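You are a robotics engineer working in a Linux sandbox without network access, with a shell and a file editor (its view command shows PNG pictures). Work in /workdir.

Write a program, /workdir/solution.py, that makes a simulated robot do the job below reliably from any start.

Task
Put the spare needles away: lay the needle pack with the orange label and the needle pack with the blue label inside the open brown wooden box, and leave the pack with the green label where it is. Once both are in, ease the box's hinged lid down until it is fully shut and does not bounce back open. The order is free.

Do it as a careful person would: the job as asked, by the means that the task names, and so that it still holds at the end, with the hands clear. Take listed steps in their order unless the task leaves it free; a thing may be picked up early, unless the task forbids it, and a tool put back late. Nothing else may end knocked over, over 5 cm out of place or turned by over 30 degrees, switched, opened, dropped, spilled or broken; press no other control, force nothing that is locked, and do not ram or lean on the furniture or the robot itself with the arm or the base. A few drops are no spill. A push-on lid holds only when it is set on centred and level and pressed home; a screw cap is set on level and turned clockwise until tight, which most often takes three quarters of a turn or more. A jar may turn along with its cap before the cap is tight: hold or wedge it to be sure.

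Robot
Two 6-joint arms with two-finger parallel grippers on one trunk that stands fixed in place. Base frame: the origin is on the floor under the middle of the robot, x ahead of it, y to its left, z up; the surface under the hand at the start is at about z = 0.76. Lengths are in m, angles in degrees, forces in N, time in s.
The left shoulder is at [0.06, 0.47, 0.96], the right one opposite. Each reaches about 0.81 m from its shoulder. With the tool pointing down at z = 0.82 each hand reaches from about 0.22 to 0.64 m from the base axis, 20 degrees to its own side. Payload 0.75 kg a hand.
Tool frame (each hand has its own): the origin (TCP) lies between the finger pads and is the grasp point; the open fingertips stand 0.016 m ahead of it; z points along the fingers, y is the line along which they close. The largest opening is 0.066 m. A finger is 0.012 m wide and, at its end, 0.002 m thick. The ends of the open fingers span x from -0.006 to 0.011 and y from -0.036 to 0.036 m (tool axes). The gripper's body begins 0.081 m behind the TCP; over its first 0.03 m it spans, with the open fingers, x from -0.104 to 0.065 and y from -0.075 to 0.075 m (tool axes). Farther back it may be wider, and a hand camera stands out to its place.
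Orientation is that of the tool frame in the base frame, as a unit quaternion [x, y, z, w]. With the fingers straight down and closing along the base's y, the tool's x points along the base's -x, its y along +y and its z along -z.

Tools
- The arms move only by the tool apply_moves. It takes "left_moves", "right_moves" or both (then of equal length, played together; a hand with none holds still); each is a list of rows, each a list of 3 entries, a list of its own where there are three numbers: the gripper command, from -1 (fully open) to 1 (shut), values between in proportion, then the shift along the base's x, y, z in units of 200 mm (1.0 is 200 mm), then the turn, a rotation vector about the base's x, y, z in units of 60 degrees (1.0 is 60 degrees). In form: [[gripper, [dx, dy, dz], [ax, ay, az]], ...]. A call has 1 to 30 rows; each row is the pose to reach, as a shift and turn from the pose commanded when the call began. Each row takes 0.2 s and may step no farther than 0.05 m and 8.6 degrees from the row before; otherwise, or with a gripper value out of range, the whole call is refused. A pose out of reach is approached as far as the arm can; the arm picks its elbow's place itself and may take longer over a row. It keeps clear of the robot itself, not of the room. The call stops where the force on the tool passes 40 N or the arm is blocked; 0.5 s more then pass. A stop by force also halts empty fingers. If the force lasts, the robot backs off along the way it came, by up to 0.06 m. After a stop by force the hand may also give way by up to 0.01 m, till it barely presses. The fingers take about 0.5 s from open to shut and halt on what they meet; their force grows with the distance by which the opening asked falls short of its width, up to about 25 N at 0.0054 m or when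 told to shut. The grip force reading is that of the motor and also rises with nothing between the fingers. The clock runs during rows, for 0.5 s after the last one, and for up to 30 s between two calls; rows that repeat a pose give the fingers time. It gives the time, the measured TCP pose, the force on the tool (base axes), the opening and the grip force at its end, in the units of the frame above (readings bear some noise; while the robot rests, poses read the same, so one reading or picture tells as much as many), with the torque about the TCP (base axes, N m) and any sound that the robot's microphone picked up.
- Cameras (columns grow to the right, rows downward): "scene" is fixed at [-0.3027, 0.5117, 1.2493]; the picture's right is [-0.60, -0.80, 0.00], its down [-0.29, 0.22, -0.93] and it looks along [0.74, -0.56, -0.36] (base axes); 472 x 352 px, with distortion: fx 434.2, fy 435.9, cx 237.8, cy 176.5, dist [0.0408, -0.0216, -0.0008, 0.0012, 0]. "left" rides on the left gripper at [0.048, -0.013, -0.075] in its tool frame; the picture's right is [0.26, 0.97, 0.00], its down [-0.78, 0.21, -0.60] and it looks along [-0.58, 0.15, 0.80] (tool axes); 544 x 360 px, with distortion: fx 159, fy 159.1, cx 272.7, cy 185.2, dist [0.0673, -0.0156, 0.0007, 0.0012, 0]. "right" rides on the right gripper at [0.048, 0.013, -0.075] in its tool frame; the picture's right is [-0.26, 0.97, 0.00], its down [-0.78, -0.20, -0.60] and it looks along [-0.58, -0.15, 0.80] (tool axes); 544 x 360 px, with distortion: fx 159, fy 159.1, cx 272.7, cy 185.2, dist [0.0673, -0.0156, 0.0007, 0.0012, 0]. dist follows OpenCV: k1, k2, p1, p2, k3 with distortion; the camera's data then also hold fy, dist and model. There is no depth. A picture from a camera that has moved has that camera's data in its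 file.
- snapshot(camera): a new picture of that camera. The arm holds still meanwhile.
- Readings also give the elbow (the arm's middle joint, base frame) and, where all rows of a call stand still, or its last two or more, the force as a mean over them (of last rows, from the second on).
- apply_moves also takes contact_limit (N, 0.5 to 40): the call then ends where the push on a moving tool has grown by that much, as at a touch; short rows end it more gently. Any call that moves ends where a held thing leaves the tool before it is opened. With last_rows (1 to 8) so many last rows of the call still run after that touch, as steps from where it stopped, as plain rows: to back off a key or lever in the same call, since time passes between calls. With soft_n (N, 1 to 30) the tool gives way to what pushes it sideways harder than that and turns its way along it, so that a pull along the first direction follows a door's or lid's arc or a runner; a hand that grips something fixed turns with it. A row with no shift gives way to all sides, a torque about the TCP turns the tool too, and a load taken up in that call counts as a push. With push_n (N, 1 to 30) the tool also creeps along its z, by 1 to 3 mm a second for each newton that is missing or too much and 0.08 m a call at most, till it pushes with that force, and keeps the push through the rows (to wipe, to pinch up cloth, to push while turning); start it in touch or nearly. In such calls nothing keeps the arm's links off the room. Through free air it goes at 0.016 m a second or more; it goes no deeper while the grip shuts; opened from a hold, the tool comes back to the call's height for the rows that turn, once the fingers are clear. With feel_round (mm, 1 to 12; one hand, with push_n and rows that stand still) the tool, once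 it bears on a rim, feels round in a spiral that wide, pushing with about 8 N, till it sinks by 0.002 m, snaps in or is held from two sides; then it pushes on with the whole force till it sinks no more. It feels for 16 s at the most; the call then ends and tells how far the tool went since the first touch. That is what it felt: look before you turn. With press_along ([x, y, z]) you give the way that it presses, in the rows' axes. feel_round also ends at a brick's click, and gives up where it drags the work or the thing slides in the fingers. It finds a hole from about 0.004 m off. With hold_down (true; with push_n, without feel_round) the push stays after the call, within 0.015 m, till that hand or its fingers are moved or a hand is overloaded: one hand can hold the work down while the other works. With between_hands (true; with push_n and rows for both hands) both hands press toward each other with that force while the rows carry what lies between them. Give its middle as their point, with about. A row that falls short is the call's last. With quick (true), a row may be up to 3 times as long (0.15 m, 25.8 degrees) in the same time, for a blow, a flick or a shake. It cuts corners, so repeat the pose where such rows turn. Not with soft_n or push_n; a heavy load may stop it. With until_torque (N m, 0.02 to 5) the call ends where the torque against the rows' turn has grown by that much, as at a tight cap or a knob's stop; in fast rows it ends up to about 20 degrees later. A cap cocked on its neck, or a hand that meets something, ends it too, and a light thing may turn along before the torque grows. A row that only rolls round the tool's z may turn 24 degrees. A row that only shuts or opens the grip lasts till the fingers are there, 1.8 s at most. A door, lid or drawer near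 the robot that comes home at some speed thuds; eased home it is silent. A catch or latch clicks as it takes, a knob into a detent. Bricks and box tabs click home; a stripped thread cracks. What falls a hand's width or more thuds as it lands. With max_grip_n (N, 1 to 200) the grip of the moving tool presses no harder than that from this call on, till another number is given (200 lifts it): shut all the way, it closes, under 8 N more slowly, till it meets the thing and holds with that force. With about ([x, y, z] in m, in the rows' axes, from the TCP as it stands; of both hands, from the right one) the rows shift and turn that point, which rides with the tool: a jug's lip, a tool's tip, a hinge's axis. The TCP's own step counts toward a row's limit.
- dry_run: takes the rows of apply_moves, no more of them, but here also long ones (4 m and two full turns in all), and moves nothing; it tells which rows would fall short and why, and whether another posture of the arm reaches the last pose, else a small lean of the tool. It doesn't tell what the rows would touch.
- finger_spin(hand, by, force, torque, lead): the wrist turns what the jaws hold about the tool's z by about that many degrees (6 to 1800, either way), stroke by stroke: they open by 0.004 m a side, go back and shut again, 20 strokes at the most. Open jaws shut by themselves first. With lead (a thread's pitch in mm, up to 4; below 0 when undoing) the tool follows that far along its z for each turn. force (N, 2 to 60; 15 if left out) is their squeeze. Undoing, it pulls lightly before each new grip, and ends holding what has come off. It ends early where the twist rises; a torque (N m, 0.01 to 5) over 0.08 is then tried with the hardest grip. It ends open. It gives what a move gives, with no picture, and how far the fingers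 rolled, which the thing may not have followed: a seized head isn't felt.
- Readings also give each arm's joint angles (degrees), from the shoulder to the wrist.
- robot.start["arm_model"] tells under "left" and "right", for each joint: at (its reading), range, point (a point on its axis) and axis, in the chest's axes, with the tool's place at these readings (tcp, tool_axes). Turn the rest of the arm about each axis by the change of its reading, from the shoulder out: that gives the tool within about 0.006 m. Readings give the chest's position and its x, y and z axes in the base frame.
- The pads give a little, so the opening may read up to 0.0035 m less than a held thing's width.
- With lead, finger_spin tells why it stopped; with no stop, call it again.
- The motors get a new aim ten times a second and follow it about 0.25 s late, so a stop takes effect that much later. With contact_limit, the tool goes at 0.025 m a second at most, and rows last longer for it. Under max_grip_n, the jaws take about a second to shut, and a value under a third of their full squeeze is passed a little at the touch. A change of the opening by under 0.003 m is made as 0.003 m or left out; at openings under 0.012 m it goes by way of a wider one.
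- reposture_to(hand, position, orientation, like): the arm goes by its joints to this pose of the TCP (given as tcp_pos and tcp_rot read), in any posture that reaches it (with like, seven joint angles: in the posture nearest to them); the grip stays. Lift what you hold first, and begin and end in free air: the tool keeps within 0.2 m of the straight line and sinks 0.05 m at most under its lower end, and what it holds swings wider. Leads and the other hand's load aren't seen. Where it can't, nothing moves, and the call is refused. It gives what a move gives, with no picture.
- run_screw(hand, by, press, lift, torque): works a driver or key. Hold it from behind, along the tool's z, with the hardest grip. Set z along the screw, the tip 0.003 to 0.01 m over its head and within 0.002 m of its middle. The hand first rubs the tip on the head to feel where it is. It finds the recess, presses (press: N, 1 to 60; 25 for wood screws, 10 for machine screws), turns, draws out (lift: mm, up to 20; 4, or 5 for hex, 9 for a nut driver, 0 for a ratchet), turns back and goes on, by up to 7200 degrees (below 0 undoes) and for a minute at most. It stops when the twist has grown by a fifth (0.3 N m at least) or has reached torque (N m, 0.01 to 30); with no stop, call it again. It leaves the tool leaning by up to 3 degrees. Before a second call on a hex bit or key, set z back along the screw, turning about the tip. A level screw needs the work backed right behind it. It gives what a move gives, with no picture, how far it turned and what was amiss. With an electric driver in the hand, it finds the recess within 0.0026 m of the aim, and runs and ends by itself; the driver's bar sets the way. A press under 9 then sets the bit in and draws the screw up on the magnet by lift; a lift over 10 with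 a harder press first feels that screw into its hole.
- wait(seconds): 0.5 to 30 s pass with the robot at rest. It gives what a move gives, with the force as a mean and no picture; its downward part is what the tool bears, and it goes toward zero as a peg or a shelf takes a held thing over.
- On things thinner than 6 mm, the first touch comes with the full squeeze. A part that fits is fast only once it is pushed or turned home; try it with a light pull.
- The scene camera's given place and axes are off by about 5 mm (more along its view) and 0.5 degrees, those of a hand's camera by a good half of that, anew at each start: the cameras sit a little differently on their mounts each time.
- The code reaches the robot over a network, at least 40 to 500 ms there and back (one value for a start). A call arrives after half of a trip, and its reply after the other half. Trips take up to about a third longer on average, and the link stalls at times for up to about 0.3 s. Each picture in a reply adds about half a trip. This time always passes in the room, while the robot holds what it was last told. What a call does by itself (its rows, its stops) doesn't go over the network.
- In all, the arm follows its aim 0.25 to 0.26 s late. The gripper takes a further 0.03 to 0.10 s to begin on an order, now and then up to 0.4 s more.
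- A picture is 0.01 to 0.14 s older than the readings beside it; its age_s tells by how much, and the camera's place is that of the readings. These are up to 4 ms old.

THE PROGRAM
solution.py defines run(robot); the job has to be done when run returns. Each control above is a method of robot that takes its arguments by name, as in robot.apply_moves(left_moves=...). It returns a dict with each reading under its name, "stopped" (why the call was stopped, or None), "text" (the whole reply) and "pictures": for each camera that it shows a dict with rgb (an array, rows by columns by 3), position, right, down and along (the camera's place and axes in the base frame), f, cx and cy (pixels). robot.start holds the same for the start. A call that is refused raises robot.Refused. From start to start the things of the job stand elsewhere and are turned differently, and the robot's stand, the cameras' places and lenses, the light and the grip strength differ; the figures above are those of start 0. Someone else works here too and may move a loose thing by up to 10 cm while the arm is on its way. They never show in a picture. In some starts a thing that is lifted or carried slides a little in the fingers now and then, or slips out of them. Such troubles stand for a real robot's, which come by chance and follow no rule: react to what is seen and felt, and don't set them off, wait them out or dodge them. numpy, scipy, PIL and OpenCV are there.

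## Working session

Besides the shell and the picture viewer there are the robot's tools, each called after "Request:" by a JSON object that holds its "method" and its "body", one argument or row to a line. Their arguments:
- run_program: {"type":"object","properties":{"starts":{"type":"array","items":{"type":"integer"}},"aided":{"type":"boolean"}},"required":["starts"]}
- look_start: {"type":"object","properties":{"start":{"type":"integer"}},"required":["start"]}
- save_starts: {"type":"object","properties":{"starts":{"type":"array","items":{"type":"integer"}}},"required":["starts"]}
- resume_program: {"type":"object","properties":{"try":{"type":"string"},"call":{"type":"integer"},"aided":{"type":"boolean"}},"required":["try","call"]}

Start 0 reads:
time_s: 0.0
left_tcp_pos: [0.436, 0.3343, 1.0409]
left_tcp_rot: [0.0, 1.0, 0.002, -0.007]
left_wrist_force: [0.2, -0.4, -0.5]
left_ft_torque: [0.01, -0.04, -0.02]
left_finger_gap: 0.0659
left_gripper_force: 0.1
left_joint angles: [19.8, 8.4, 0.0, 83.1, 0.1, 89.4, 19.7]
left_elbow: [0.157, 0.4349, 1.248]
right_tcp_pos: [0.3424, -0.0877, 1.0056]
right_tcp_rot: [0.0, 1.0, -0.005, -0.005]
right_wrist_force: [0.0, 0.5, 0.8]
right_ft_torque: [-0.06, 0.0, 0.0]
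right_finger_gap: 0.0659
right_gripper_force: 0.1
right_joint angles: [53.5, 24.5, 0.0, 66.2, 0.2, 90.3, 53.4]
right_elbow: [0.166, -0.327, 1.2082]
chest position: [-0.0001, -0.0, 0.9599]
chest axes: [[1.0, 0.0, 0.0], [0.0, 1.0, 0.0], [0.0, 0.0, 1.0]]
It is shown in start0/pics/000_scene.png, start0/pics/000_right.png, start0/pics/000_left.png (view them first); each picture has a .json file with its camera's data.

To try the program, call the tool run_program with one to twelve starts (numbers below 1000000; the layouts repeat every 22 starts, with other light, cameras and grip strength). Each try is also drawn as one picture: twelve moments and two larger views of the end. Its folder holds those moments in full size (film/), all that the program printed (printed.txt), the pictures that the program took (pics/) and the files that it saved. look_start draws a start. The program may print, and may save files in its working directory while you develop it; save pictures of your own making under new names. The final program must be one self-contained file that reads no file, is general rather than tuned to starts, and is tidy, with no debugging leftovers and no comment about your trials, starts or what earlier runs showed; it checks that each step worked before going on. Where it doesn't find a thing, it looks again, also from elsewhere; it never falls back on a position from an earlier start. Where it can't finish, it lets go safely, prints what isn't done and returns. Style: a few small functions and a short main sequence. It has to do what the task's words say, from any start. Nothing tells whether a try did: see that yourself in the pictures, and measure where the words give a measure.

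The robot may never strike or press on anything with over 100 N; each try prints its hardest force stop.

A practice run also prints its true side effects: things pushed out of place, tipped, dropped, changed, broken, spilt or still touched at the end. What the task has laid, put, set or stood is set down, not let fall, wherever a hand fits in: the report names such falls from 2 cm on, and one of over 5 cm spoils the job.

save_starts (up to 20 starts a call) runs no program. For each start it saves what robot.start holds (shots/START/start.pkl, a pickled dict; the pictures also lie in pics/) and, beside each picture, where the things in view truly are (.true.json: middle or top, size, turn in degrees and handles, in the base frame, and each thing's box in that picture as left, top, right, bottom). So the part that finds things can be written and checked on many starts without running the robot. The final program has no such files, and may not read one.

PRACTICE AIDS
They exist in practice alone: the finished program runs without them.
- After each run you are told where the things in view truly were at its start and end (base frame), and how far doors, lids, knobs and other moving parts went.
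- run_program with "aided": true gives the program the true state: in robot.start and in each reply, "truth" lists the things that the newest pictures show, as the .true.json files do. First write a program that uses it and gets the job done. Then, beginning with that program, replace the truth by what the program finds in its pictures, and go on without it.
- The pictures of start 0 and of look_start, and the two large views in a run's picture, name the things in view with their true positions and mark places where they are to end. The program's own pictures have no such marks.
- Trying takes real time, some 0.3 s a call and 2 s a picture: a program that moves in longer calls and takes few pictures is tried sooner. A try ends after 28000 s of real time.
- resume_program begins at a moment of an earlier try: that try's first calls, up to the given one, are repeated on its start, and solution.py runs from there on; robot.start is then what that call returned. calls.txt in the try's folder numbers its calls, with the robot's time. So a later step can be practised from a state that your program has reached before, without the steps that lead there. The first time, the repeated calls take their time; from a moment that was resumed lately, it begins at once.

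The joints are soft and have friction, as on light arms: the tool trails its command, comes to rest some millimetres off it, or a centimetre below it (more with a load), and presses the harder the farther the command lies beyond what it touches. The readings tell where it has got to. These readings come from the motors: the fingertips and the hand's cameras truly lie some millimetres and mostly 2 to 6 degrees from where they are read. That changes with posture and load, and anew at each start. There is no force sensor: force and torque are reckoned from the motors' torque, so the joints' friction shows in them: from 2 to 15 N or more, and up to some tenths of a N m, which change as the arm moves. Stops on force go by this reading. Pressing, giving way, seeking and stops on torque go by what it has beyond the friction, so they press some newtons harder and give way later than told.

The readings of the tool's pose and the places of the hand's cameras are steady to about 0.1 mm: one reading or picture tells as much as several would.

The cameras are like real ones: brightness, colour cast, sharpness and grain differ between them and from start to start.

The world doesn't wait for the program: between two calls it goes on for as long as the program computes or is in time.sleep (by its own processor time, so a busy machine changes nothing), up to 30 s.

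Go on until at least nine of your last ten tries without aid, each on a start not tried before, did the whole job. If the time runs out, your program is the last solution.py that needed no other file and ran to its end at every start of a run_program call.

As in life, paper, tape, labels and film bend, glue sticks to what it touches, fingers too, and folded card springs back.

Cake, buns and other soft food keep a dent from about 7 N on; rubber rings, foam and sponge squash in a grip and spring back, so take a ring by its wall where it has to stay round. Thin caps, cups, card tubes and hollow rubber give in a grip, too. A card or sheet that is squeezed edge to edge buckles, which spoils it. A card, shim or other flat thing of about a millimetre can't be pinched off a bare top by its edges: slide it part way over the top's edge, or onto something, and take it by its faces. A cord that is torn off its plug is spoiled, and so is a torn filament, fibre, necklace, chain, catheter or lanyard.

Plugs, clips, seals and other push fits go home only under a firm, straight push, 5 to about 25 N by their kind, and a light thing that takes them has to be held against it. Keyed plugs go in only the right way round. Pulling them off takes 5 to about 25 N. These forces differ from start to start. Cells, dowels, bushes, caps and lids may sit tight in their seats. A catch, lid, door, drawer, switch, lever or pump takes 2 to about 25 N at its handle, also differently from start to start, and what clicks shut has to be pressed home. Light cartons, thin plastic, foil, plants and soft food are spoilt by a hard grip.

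```bash
cd /workdir; ls -laR . | head -50; for f in start0/pics/*.json; do echo $f; cat $f; echo; done; nproc; python3 -V
```

```text
.:
total 16
drwxr-xr-x  4 agent agent 4096 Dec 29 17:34 .
drwxr-xr-x 22 root  root  4096 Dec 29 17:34 ..
drwxr-xr-x  2 agent agent 4096 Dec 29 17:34 pics
drwxr-xr-x  3 agent agent 4096 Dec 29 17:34 start0

./pics:
total 8
drwxr-xr-x 2 agent agent 4096 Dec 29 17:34 .
drwxr-xr-x 4 agent agent 4096 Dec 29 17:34 ..

./start0:
total 12
drwxr-xr-x 3 agent agent 4096 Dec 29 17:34 .
drwxr-xr-x 4 agent agent 4096 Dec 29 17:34 ..
drwxr-xr-x 2 agent agent 4096 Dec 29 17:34 pics

./start0/pics:
total 876
drwxr-xr-x 2 agent agent   4096 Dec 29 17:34 .
drwxr-xr-x 3 agent agent   4096 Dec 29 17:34 ..
-rw-r--r-- 1 agent agent    275 Jan  1  1970 000_left.json
-rw-r--r-- 1 agent agent 283921 Jan  1  1970 000_left.png
-rw-r--r-- 1 agent agent    277 Jan  1  1970 000_right.json
-rw-r--r-- 1 agent agent 310024 Jan  1  1970 000_right.png
-rw-r--r-- 1 agent agent    277 Jan  1  1970 000_scene.json
-rw-r--r-- 1 agent agent 274609 Jan  1  1970 000_scene.png
start0/pics/000_left.json
{"position": [0.3894, 0.3213, 1.1174], "right": [-0.2567, 0.9665, 0.006], "down": [0.7829, 0.2043, 0.5876], "along": [0.5667, 0.1555, -0.8091], "f": 159.0, "cx": 272.7, "cy": 185.2, "fy": 159.1, "dist": [0.0673, -0.0156, 0.0007, 0.0012, 0], "model": "radial", "age_s": 0.027}
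start0/pics/000_right.json
{"position": [0.2946, -0.0743, 1.0801], "right": [0.2546, 0.967, -0.0128], "down": [0.7825, -0.1982, 0.5903], "along": [0.5683, -0.1603, -0.8071], "f": 159.0, "cx": 272.7, "cy": 185.2, "fy": 159.1, "dist": [0.0673, -0.0156, 0.0007, 0.0012, 0], "model": "radial", "age_s": 0.03}
start0/pics/000_scene.json
{"position": [-0.3027, 0.5117, 1.2493], "right": [-0.6022, -0.7983, 0.0], "down": [-0.2901, 0.2189, -0.9316], "along": [0.7437, -0.561, -0.3634], "f": 434.2, "cx": 237.8, "cy": 176.5, "fy": 435.9, "dist": [0.0408, -0.0216, -0.0008, 0.0012, 0], "model": "radial", "age_s": 0.04}
2
Python 3.13.15
```

View /workdir/start0/pics/000_scene.png

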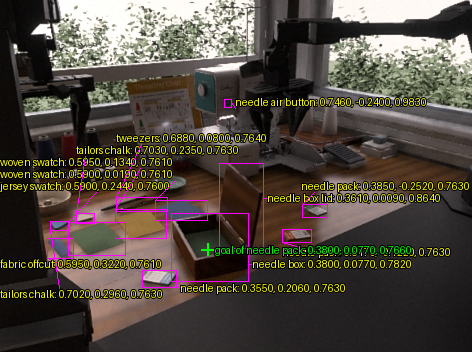

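View /workdir/start0/pics/000_right.png

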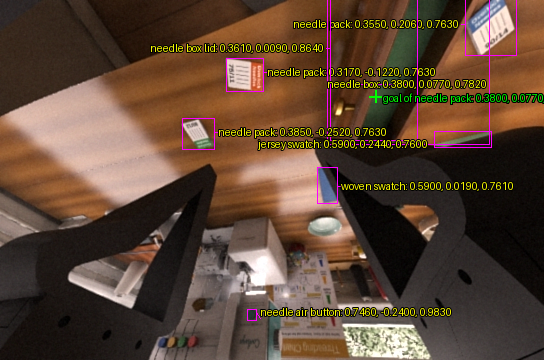

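View /workdir/start0/pics/000_left.png

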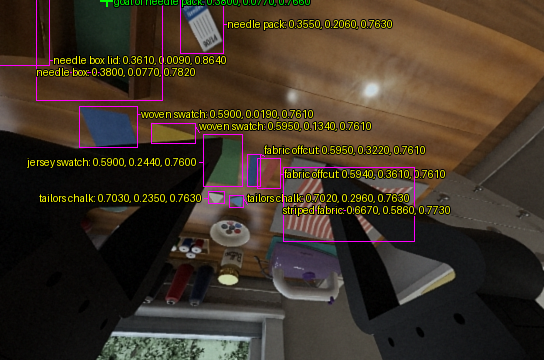

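Request:
{"method": "save_starts", "body": {
  "starts": [0,1,2,3,4,5,6,7,8,9,10,11,12,13,14,15,16,17,18,19]
}}

```text
shots/0: start.pkl, pics/000_scene.true.json, pics/000_right.true.json, pics/000_left.true.json
shots/1: start.pkl, pics/000_scene.true.json, pics/000_right.true.json, pics/000_left.true.json
shots/2: start.pkl, pics/000_scene.true.json, pics/000_right.true.json, pics/000_left.true.json
shots/3: start.pkl, pics/000_scene.true.json, pics/000_right.true.json, pics/000_left.true.json
shots/4: start.pkl, pics/000_scene.true.json, pics/000_right.true.json, pics/000_left.true.json
shots/5: start.pkl, pics/000_scene.true.json, pics/000_right.true.json, pics/000_left.true.json
shots/6: start.pkl, pics/000_scene.true.json, pics/000_right.true.json, pics/000_left.true.json
shots/7: start.pkl, pics/000_scene.true.json, pics/000_right.true.json, pics/000_left.true.json
shots/8: start.pkl, pics/000_scene.true.json, pics/000_right.true.json, pics/000_left.true.json
shots/9: start.pkl, pics/000_scene.true.json, pics/000_right.true.json, pics/000_left.true.json
shots/10: start.pkl, pics/000_scene.true.json, pics/000_right.true.json, pics/000_left.true.json
shots/11: start.pkl, pics/000_scene.true.json, pics/000_right.true.json, pics/000_left.true.json
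shots/12: start.pkl, pics/000_scene.true.json, pics/000_right.true.json, pics/000_left.true.json
shots/13: start.pkl, pics/000_scene.true.json, pics/000_right.true.json, pics/000_left.true.json
shots/14: start.pkl, pics/000_scene.true.json, pics/000_right.true.json, pics/000_left.true.json
shots/15: start.pkl, pics/000_scene.true.json, pics/000_right.true.json, pics/000_left.true.json
shots/16: start.pkl, pics/000_scene.true.json, pics/000_right.true.json, pics/000_left.true.json
shots/17: start.pkl, pics/000_scene.true.json, pics/000_right.true.json, pics/000_left.true.json
shots/18: start.pkl, pics/000_scene.true.json, pics/000_right.true.json, pics/000_left.true.json
shots/19: start.pkl, pics/000_scene.true.json, pics/000_right.true.json, pics/000_left.true.json
```

Request:
{"method": "look_start", "body": {
  "start": 1
}}

```text
time_s: 0.0
left_tcp_pos: [0.354, 0.2236, 1.0427]
left_tcp_rot: [0.001, 1.0, 0.003, -0.004]
left_wrist_force: [-0.5, 0.6, 0.0]
left_ft_torque: [0.0, 0.04, 0.03]
left_finger_gap: 0.0659
left_gripper_force: 0.1
left_joint angles: [40.0, 5.1, 0.0, 87.0, 0.0, 88.5, 39.8]
left_elbow: [0.126, 0.4149, 1.2531]
right_tcp_pos: [0.3522, -0.0314, 1.0056]
right_tcp_rot: [-0.002, 1.0, -0.005, -0.004]
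right_wrist_force: [1.9, 1.1, 0.4]
right_ft_torque: [-0.07, 0.01, 0.01]
right_finger_gap: 0.0659
right_gripper_force: 0.1
right_joint angles: [56.3, 38.7, 0.0, 42.1, 0.1, 100.1, 56.1]
right_elbow: [0.19, -0.2752, 1.1569]
chest position: [0.0, -0.0001, 0.9599]
chest axes: [[1.0, 0.0, 0.0], [0.0, 1.0, 0.0], [0.0, 0.0, 1.0]]
pictures: runs/002_start1/pics/000_scene.png, runs/002_start1/pics/000_right.png, runs/002_start1/pics/000_left.png
```

Request:
{"method": "save_starts", "body": {
  "starts": [20,21,22,23,24,25,26,27,28,29,30,31,32,33,34,35,36,37,38,39]
}}

```text
shots/20: start.pkl, pics/000_scene.true.json, pics/000_right.true.json, pics/000_left.true.json
shots/21: start.pkl, pics/000_scene.true.json, pics/000_right.true.json, pics/000_left.true.json
shots/22: start.pkl, pics/000_scene.true.json, pics/000_right.true.json, pics/000_left.true.json
shots/23: start.pkl, pics/000_scene.true.json, pics/000_right.true.json, pics/000_left.true.json
shots/24: start.pkl, pics/000_scene.true.json, pics/000_right.true.json, pics/000_left.true.json
shots/25: start.pkl, pics/000_scene.true.json, pics/000_right.true.json, pics/000_left.true.json
shots/26: start.pkl, pics/000_scene.true.json, pics/000_right.true.json, pics/000_left.true.json
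shots/27: start.pkl, pics/000_scene.true.json, pics/000_right.true.json, pics/000_left.true.json
shots/28: start.pkl, pics/000_scene.true.json, pics/000_right.true.json, pics/000_left.true.json
shots/29: start.pkl, pics/000_scene.true.json, pics/000_right.true.json, pics/000_left.true.json
shots/30: start.pkl, pics/000_scene.true.json, pics/000_right.true.json, pics/000_left.true.json
shots/31: start.pkl, pics/000_scene.true.json, pics/000_right.true.json, pics/000_left.true.json
shots/32: start.pkl, pics/000_scene.true.json, pics/000_right.true.json, pics/000_left.true.json
shots/33: start.pkl, pics/000_scene.true.json, pics/000_right.true.json, pics/000_left.true.json
shots/34: start.pkl, pics/000_scene.true.json, pics/000_right.true.json, pics/000_left.true.json
shots/35: start.pkl, pics/000_scene.true.json, pics/000_right.true.json, pics/000_left.true.json
shots/36: start.pkl, pics/000_scene.true.json, pics/000_right.true.json, pics/000_left.true.json
shots/37: start.pkl, pics/000_scene.true.json, pics/000_right.true.json, pics/000_left.true.json
shots/38: start.pkl, pics/000_scene.true.json, pics/000_right.true.json, pics/000_left.true.json
shots/39: start.pkl, pics/000_scene.true.json, pics/000_right.true.json, pics/000_left.true.json
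```

```bash
cd /workdir; ls shots/0 shots/0/pics; cat shots/0/pics/000_scene.true.json; echo; cat shots/0/pics/000_right.true.json | head -c 2500; python3 -c "
import pickle
d=pickle.load(open('shots/0/start.pkl','rb'))
for k,v in d.items():
    if k=='pictures':
        for c,p in v.items(): print(c,{a:(b if a!='rgb' else b.shape) for a,b in p.items()})
    else: print(k,repr(v))
"
```

```text
shots/0:
pics
start.pkl

shots/0/pics:
000_left.json
000_left.png
000_left.true.json
000_right.json
000_right.png
000_right.true.json
000_scene.json
000_scene.png
000_scene.true.json
{"time_s": 0.0, "things": [{"name": "needle pack", "centre": [0.317, -0.122, 0.763], "size": [0.036, 0.056, 0.006], "yaw": -21.0, "tilt": 0, "foot_top_z": [0.76, 0.766], "box": [282, 229, 311, 242]}, {"name": "needle box", "top": [0.38, 0.077, 0.766], "size": [0.16, 0.09], "yaw": 165.0}, {"name": "needle pack", "centre": [0.355, 0.206, 0.763], "size": [0.036, 0.056, 0.006], "yaw": 127.0, "tilt": 0, "foot_top_z": [0.76, 0.766], "box": [142, 270, 176, 287]}, {"name": "needle box lid", "centre": [0.361, 0.009, 0.864], "handles": [[0.355, -0.014, 0.901]], "moves": "turns", "axis": [0.96, -0.26, 0.0], "pivot": [0.365, 0.023, 0.805], "now": 100.0, "shut_open": [0.0, 100.0], "box": [219, 163, 263, 248]}, {"name": "needle box", "centre": [0.38, 0.077, 0.782], "size": [0.18, 0.11, 0.045], "yaw": 165.0, "tilt": 0, "foot_top_z": [0.76, 0.805], "box": [171, 213, 248, 281]}, {"name": "needle pack", "centre": [0.385, -0.252, 0.763], "size": [0.036, 0.056, 0.006], "yaw": -90.0, "tilt": 0, "foot_top_z": [0.76, 0.766], "box": [302, 204, 327, 217]}, {"name": "fabric offcut", "centre": [0.595, 0.322, 0.761], "corners": [[0.643, 0.313, 0.761], [0.638, 0.338, 0.761], [0.547, 0.332, 0.761], [0.551, 0.308, 0.761]], "top_z":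 0.763, "own_corners": [[0.547, 0.332, 0.761], [0.551, 0.308, 0.761], [0.643, 0.313, 0.761], [0.638, 0.338, 0.761]], "lies_open": 1.0, "box": [47, 238, 73, 258]}, {"name": "fabric offcut", "centre": [0.594, 0.361, 0.761], "corners": [[0.64, 0.365, 0.761], [0.55, 0.383, 0.761], [0.548, 0.359, 0.761], [0.638, 0.341, 0.761]], "top_z": 0.763, "own_corners": [[0.55, 0.383, 0.761], [0.548, 0.359, 0.761], [0.638, 0.341, 0.761], [0.64, 0.365, 0.761]], "lies_open": 1.0}, {"name": "jersey swatch", "centre": [0.59, 0.244, 0.76], "corners": [[0.654, 0.204, 0.76], [0.65, 0.288, 0.76], [0.525, 0.285, 0.76], [0.529, 0.2, 0.76]], "top_z": 0.76, "own_corners": [[0.525, 0.285, 0.76], [0.529, 0.2, 0.76], [0.654, 0.204, 0.76], [0.65, 0.288, 0.76]], "lies_open": 1.0, "box": [68, 222, 125, 255]}, {"name": "woven swatch", "centre": [0.59, 0.019, 0.761], "corners": [[0.655, -0.02, 0.761], [0.649, 0.064, 0.761], [0.524, 0.059, 0.761], [0.53, -0.026, 0.761]], "top_z": 0.761, "own_corners": [[0.524, 0.059, 0.761], [0.53, -0.026, 0.761], [0.655, -0.02, 0.761], [0.649, 0.064, 0.761]], "lies_open": 1.0, "box": [155, 200, 207, 220]}, {"name": "woven swatch", "centre": [0.595, 0.134, 0.761], "corners": [[0.66, 0.169, 0.761], [0.536, 0.183, 0.761], [0.529, 0.099, 0.761], [0.653, 0.085, 0.761]], "top_z": 0.761, "own_corners": [[0.536, 0.183, 0.761], [0.529, 0.099, 0.761], [0.653, 0.085, 0.761], [0.66, 0.169, 0.761]], "lies_open": 1.0, "box": [115, 209, 166, 238]}, {"name": "tailors chalk", "centre": [0.702, 0.296, 0.763], "size": [0.041, 0.038, 0.007], "yaw": -60.0, "tilt": 0, "foot_top_z": [0.76, 0.767], "box": [50, 221, 69, 230]}, {"name": "tailors chalk", "centre": [0.703, 0.235, 0.763], "size": [0.041, 0.038, 0.007], "yaw": -90.0, "tilt": 0, "foot_top_z": [0.76, 0.767], "box": [76, 213, 94, 223]}, {"name":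 "needle air button", "centre": [0.746, -0.24, 0.983], "moves": "slides", "axis": [1.0, 0.0, 0.0], "now": -0.0, "shut_open": [0.0, 0.003], "box": [224, 99, 231, 107]}, {"name": "striped fabric", "centre": [0.667, 0.586, 0.773], "corners": [[0.774, 0.45, 0.773], [0.77, 0.723, 0.773], [0.543, 0.731, 0.773], [0.546, 0.457, 0.775]], "top_z": 0.776, "own_corners": [[0.543, 0.731, 0.773], [0.546, 0.457, 0.775], [0.774, 0.45, 0.773], [0.77, 0.723, 0.773]], "lies_open": 1.0}, {"name": "tweezers", "centre": [0.688, 0.08, 0.764], "size": [0.15, 0.007, 0.008], "yaw": -90.0, "tilt": 0, "foot_top_z": [0.76, 0.768], "box": [116, 197, 167, 211]}]}
{"time_s": 0.0, "things": [{"name": "needle pack", "centre": [0.317, -0.122, 0.763], "size": [0.036, 0.056, 0.006], "yaw": -21.0, "tilt": 0, "foot_top_z": [0.76, 0.766], "box": [226, 58, 263, 91]}, {"name": "needle box", "top": [0.38, 0.077, 0.766], "size": [0.16, 0.09], "yaw": 165.0}, {"name": "needle pack", "centre": [0.355, 0.206, 0.763], "size": [0.036, 0.056, 0.006], "yaw": 127.0, "tilt": 0, "foot_top_z": [0.76, 0.766], "box": [465, -10, 516, 55]}, {"name": "needle box lid", "centre": [0.361, 0.009, 0.864], "handles": [[0.355, -0.014, 0.901]], "moves": "turns", "axis": [0.96, -0.26, 0.0], "pivot": [0.365, 0.023, 0.805], "now": 100.0, "shut_open": [0.0, 100.0], "box": [330, -19, 417, 140]}, {"name": "needle box", "centre": [0.38, 0.077, 0.782], "size": [0.18, 0.11, 0.045], "yaw": 165.0, "tilt": 0, "foot_top_z": [0.76, 0.805], "box": [327, -18, 489, 144]}, {"name": "needle pack", "centre": [0.385, -0.252, 0.763], "size": [0.036, 0.056, 0.006], "yaw": -90.0, "tilt": 0, "foot_top_z": [0.76, 0.766], "box": [182, 118, 214, 149]}, {"name": "fabric offcut", "centre": [0.595, 0.322, 0.761], "corners": [[0.643, 0.313, 0.761], [0.638, 0.338, 0.761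], [0.547, 0.332, 0.761], [0.551, 0.308, 0.761]], "top_z": 0.763, "own_corners": [[0.547, 0.332, 0.761], [0.551, 0.308, 0.761], [0.643, 0.313, 0.761], [0.638, 0.338, 0.761]], "lies_open": 1.0}, {"name": "fabric offcut", "centre": [0.594, 0.361, 0.761], "corners": [[0.64, 0.365, 0.761], [0.55, 0.383, 0.761], [0.548, 0.359, 0.761], [0.638, 0.341, 0.761]], "top_z": 0.763, "own_corners": [[0.55, 0.383, 0.761], [0.548, 0.359, 0.761], [0.638, 0.341, 0.761], [0.64, 0.365, 0.761]], "lies_open": 1.0}, {"name": "jersey swatch", "centre": [0.59, 0.244, 0.76], "corners": [[0.654, 0.204, 0.76], [0.65, 0.288, 0.76], [0.525, 0.285, 0.76], [0.529, 0.2, 0.76]], "top_z": 0.76, "own_corners": [[0.525, 0.285, 0.76], [0.529, 0.2, 0.76], [0.654, 0.204, 0.76], [0.65, 0.288, 0.76]], "lies_open": 1.0, "box": [434, 131, 491, 147]}, {"name": "woven swatch", "centre": [0.59, 0.019, 0.761], "corners": [[0.655, -0.02, 0.761], [0.649, 0.064, 0.761], [0.524, 0.059, 0.761], [0.53, -0.026, 0.761]], "top_z": 0.761, "own_corners": [[0.524, 0.059, 0.761], [0.53, -0.026, 0.761], [0.655, -0.02, 0.761], [0.649, 0.064, 0.761]], "lies_open": 1.0, "box": [317, 167, 337, 203]}, {"name": "woven swatch", "centre": [0.595, 0.134, 0.761], "corners": [[0.66, 0.169, 0.761], [0.536, 0.183, 0.761], [0.529, 0.099, 0.761], [0.653, 0.085, 0.761]], "top_z": 0.761, "own_cornestopped None
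text 'time_s: 0.0\nleft_tcp_pos: [0.436, 0.3343, 1.0409]\nleft_tcp_rot: [0.0, 1.0, 0.002, -0.007]\nleft_wrist_force: [0.2, -0.4, -0.5]\nleft_ft_torque: [0.01, -0.04, -0.02]\nleft_finger_gap: 0.0659\nleft_gripper_force: 0.1\nleft_joint angles: [19.8, 8.4, 0.0, 83.1, 0.1, 89.4, 19.7]\nleft_elbow: [0.157, 0.4349, 1.248]\nright_tcp_pos: [0.3424, -0.0877, 1.0056]\nright_tcp_rot: [0.0, 1.0, -0.005, -0.005]\nright_wrist_force: [0.0, 0.5, 0.8]\nright_ft_torque: [-0.06, 0.0, 0.0]\nright_finger_gap: 0.0659\nright_gripper_force: 0.1\nright_joint angles: [53.5, 24.5, 0.0, 66.2, 0.2, 90.3, 53.4]\nright_elbow: [0.166, -0.327, 1.2082]\nchest position: [-0.0001, -0.0, 0.9599]\nchest axes: [[1.0, 0.0, 0.0], [0.0, 1.0, 0.0], [0.0, 0.0, 1.0]]'
time_s 0.0
left_tcp_pos [0.436, 0.3343, 1.0409]
left_tcp_rot [0.0, 1.0, 0.002, -0.007]
left_wrist_force [0.2, -0.4, -0.5]
left_ft_torque [0.01, -0.04, -0.02]
left_finger_gap 0.0659
left_gripper_force 0.1
left_joint angles [19.8, 8.4, 0.0, 83.1, 0.1, 89.4, 19.7]
left_elbow [0.157, 0.4349, 1.248]
right_tcp_pos [0.3424, -0.0877, 1.0056]
right_tcp_rot [0.0, 1.0, -0.005, -0.005]
right_wrist_force [0.0, 0.5, 0.8]
right_ft_torque [-0.06, 0.0, 0.0]
right_finger_gap 0.0659
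right_gripper_force 0.1
right_joint angles [53.5, 24.5, 0.0, 66.2, 0.2, 90.3, 53.4]
right_elbow [0.166, -0.327, 1.2082]
chest position [-0.0001, -0.0, 0.9599]
chest axes [[1.0, 0.0, 0.0], [0.0, 1.0, 0.0], [0.0, 0.0, 1.0]]
scene {'position': array([-0.3027,  0.5117,  1.2493]), 'right': array([-0.6022, -0.7983,  0.    ]), 'down': array([-0.2901,  0.2189, -0.9316]), 'along': array([ 0.7437, -0.561 , -0.3634]), 'f': 434.2, 'cx': 237.8, 'cy': 176.5, 'fy': 435.9, 'dist': array([ 0.0408, -0.0216, -0.0008,  0.0012,  0.    ]), 'model': 'radial', 'age_s': 0.04, 'rgb': (352, 472, 3)}
right {'position': array([ 0.2946, -0.0743,  1.0801]), 'right': array([ 0.2546,  0.967 , -0.0128]), 'down': array([ 0.7825, -0.1982,  0.5903]), 'along': array([ 0.5683, -0.1603, -0.8071]), 'f': 159.0, 'cx': 272.7, 'cy': 185.2, 'fy': 159.1, 'dist': array([ 0.0673, -0.0156,  0.0007,  0.0012,  0.    ]), 'model': 'radial', 'age_s': 0.03, 'rgb': (360, 544, 3)}
left {'position': array([0.3894, 0.3213, 1.1174]), 'right': array([-0.2567,  0.9665,  0.006 ]), 'down': array([0.7829, 0.2043, 0.5876]), 'along': array([ 0.5667,  0.1555, -0.8091]), 'f': 159.0, 'cx': 272.7, 'cy': 185.2, 'fy': 159.1, 'dist': array([ 0.0673, -0.0156,  0.0007,  0.0012,  0.    ]), 'model': 'radial', 'age_s': 0.027, 'rgb': (360, 544, 3)}
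arm_model {'left': {'at': [19.79, 8.37, 0.0, 83.08, 0.11, 89.35, 19.72], 'range': [[-175.0, 175.0], [-104.0, 70.0], [0.0, 0.0], [2.0, 178.0], [-175.0, 175.0], [-105.0, 126.0], [-175.0, 175.0]], 'point': [[0.06, 0.47, -0.0481], [0.06, 0.47, 0.0], [0.06, 0.47, 0.0], [0.1565, 0.4353, 0.2881], [0.3447, 0.3676, 0.2831], [0.4387, 0.3338, 0.2805], [0.4373, 0.3341, 0.1758]], 'axis': [[0.0, 0.0, -1.0], [0.3385, 0.941, 0.0], [0.0, 0.0, 0.0], [0.3385, 0.941, 0.0], [-0.9407, 0.3384, 0.0253], [0.3385, 0.941, -0.002], [0.0139, -0.0029, 0.9999]], 'slides': [False, False, False, False, False, False, False], 'tcp': [0.436, 0.3343, 0.0808], 'tool_axes': [[-0.9999, 0.0003, 0.0131], [0.0004, 1.0, 0.0029], [-0.0131, 0.0029, -0.9999]]}, 'right': {'at': [53.48, 24.45, 0.0, 66.17, 0.19, 90.29, 53.41], 'range': [[-175.0, 175.0], [-104.0, 70.0], [0.0, 0.0], [2.0, 178.0], [-175.0, 175.0], [-105.0, 126.0], [-175.0, 175.0]], 'point': [[0.06, -0.47, -0.048], [0.06, -0.47, 0.0], [0.06, -0.47, 0.0], [0.1662, -0.3266, 0.2484], [0.2852, -0.1659, 0.2463], [0.3447, -0.0855, 0.2452], [0.3434, -0.0867, 0.1405]], 'axis': [[0.0, 0.0, 1.0], [-0.8037, 0.5951, 0.0], [0.0, 0.0, 0.0], [-0.8037, 0.5951, 0.0], [0.595, 0.8036, -0.0108], [-0.8037, 0.5951, 0.0032], [-0.012, -0.0108, -0.9999]], 'slides': [False, False, False, False, False, False, False], 'tcp': [0.3423, -0.0877, 0.0455], 'tool_axes': [[-0.9999, -0.0004, 0.0112], [-0.0005, 0.9999, -0.0108], [-0.0112, -0.0108, -0.9999]]}}
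```

```bash
cd /workdir; mkdir -p dev; cat > dev/summ.py <<'E'
import json,pickle,numpy as np
for s in range(40):
    d=pickle.load(open(f'shots/{s}/start.pkl','rb'))
    th={}
    for c in ['scene','left','right']:
        for t in json.load(open(f'shots/{s}/pics/000_{c}.true.json'))['things']:
            if 'needle' in t['name'] and 'button' not in t['name']:
                key=(t['name'],tuple(t.get('centre',t.get('top'))))
                th.setdefault(key,t)
    print('==',s,'L',d['left_tcp_pos'],'R',d['right_tcp_pos'],'scene',d['pictures']['scene']['position'], d['chest position'])
    for k,t in th.items():
        if 'top' in t: continue
        if 'lid' in t['name']: print('   lid',t['centre'],t['handles'],t['axis'],t['pivot'],t['now'],t['shut_open'])
        else: print('  ',t['name'],t['centre'],t['size'],t['yaw'])
E
python3 dev/summ.py
```

```text
== 0 L [0.436, 0.3343, 1.0409] R [0.3424, -0.0877, 1.0056] scene [-0.3027  0.5117  1.2493] [-0.0001, -0.0, 0.9599]
   needle pack [0.317, -0.122, 0.763] [0.036, 0.056, 0.006] -21.0
   needle pack [0.355, 0.206, 0.763] [0.036, 0.056, 0.006] 127.0
   lid [0.361, 0.009, 0.864] [[0.355, -0.014, 0.901]] [0.96, -0.26, 0.0] [0.365, 0.023, 0.805] 100.0 [0.0, 100.0]
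   needle box [0.38, 0.077, 0.782] [0.18, 0.11, 0.045] 165.0
   needle pack [0.385, -0.252, 0.763] [0.036, 0.056, 0.006] -90.0
== 1 L [0.354, 0.2236, 1.0427] R [0.3522, -0.0314, 1.0056] scene [0.9093 0.4564 1.1739] [0.0, -0.0001, 0.9599]
   needle pack [0.299, -0.063, 0.763] [0.036, 0.056, 0.006] 27.0
   needle pack [0.376, 0.326, 0.763] [0.036, 0.056, 0.006] 170.0
   lid [0.352, 0.133, 0.864] [[0.349, 0.157, 0.901]] [-0.99, -0.11, 0.0] [0.354, 0.119, 0.805] 100.0 [0.0, 100.0]
   needle box [0.36, 0.063, 0.782] [0.18, 0.11, 0.045] 7.0
   needle pack [0.335, -0.142, 0.763] [0.036, 0.056, 0.006] -90.0Traceback (most recent call last):
  File "/workdir/dev/summ.py", line 14, in <module>
    else: print('  ',t['name'],t['centre'],t['size'],t['yaw'])
                                           ~^^^^^^^^
KeyError: 'size'
```

```bash
cd /workdir; cat > dev/mont.py <<'E'
import pickle,numpy as np,cv2,sys
def mont(ids,cam,out,cols=4,scale=1):
    ims=[]
    for s in ids:
        d=pickle.load(open(f'shots/{s}/start.pkl','rb'))
        im=d['pictures'][cam]['rgb'][:,:,::-1].copy()
        im=cv2.resize(im,None,fx=scale,fy=scale,interpolation=cv2.INTER_CUBIC)
        cv2.putText(im,str(s),(5,20),0,0.7,(0,255,255),2)
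        ims.append(im)
    while len(ims)%cols: ims.append(ims[0]*0)
    cv2.imwrite(out,np.vstack([np.hstack(ims[i:i+cols]) for i in range(0,len(ims),cols)]))
if __name__=='__main__':
    mont(range(12),'scene','dev/m_scene0.png')
    mont(range(12,24),'scene','dev/m_scene1.png')
    mont(range(9),'right','dev/m_right0.png',3)
    mont(range(9),'left','dev/m_left0.png',3)
E
python3 dev/mont.py
```

```text
(no output)
```

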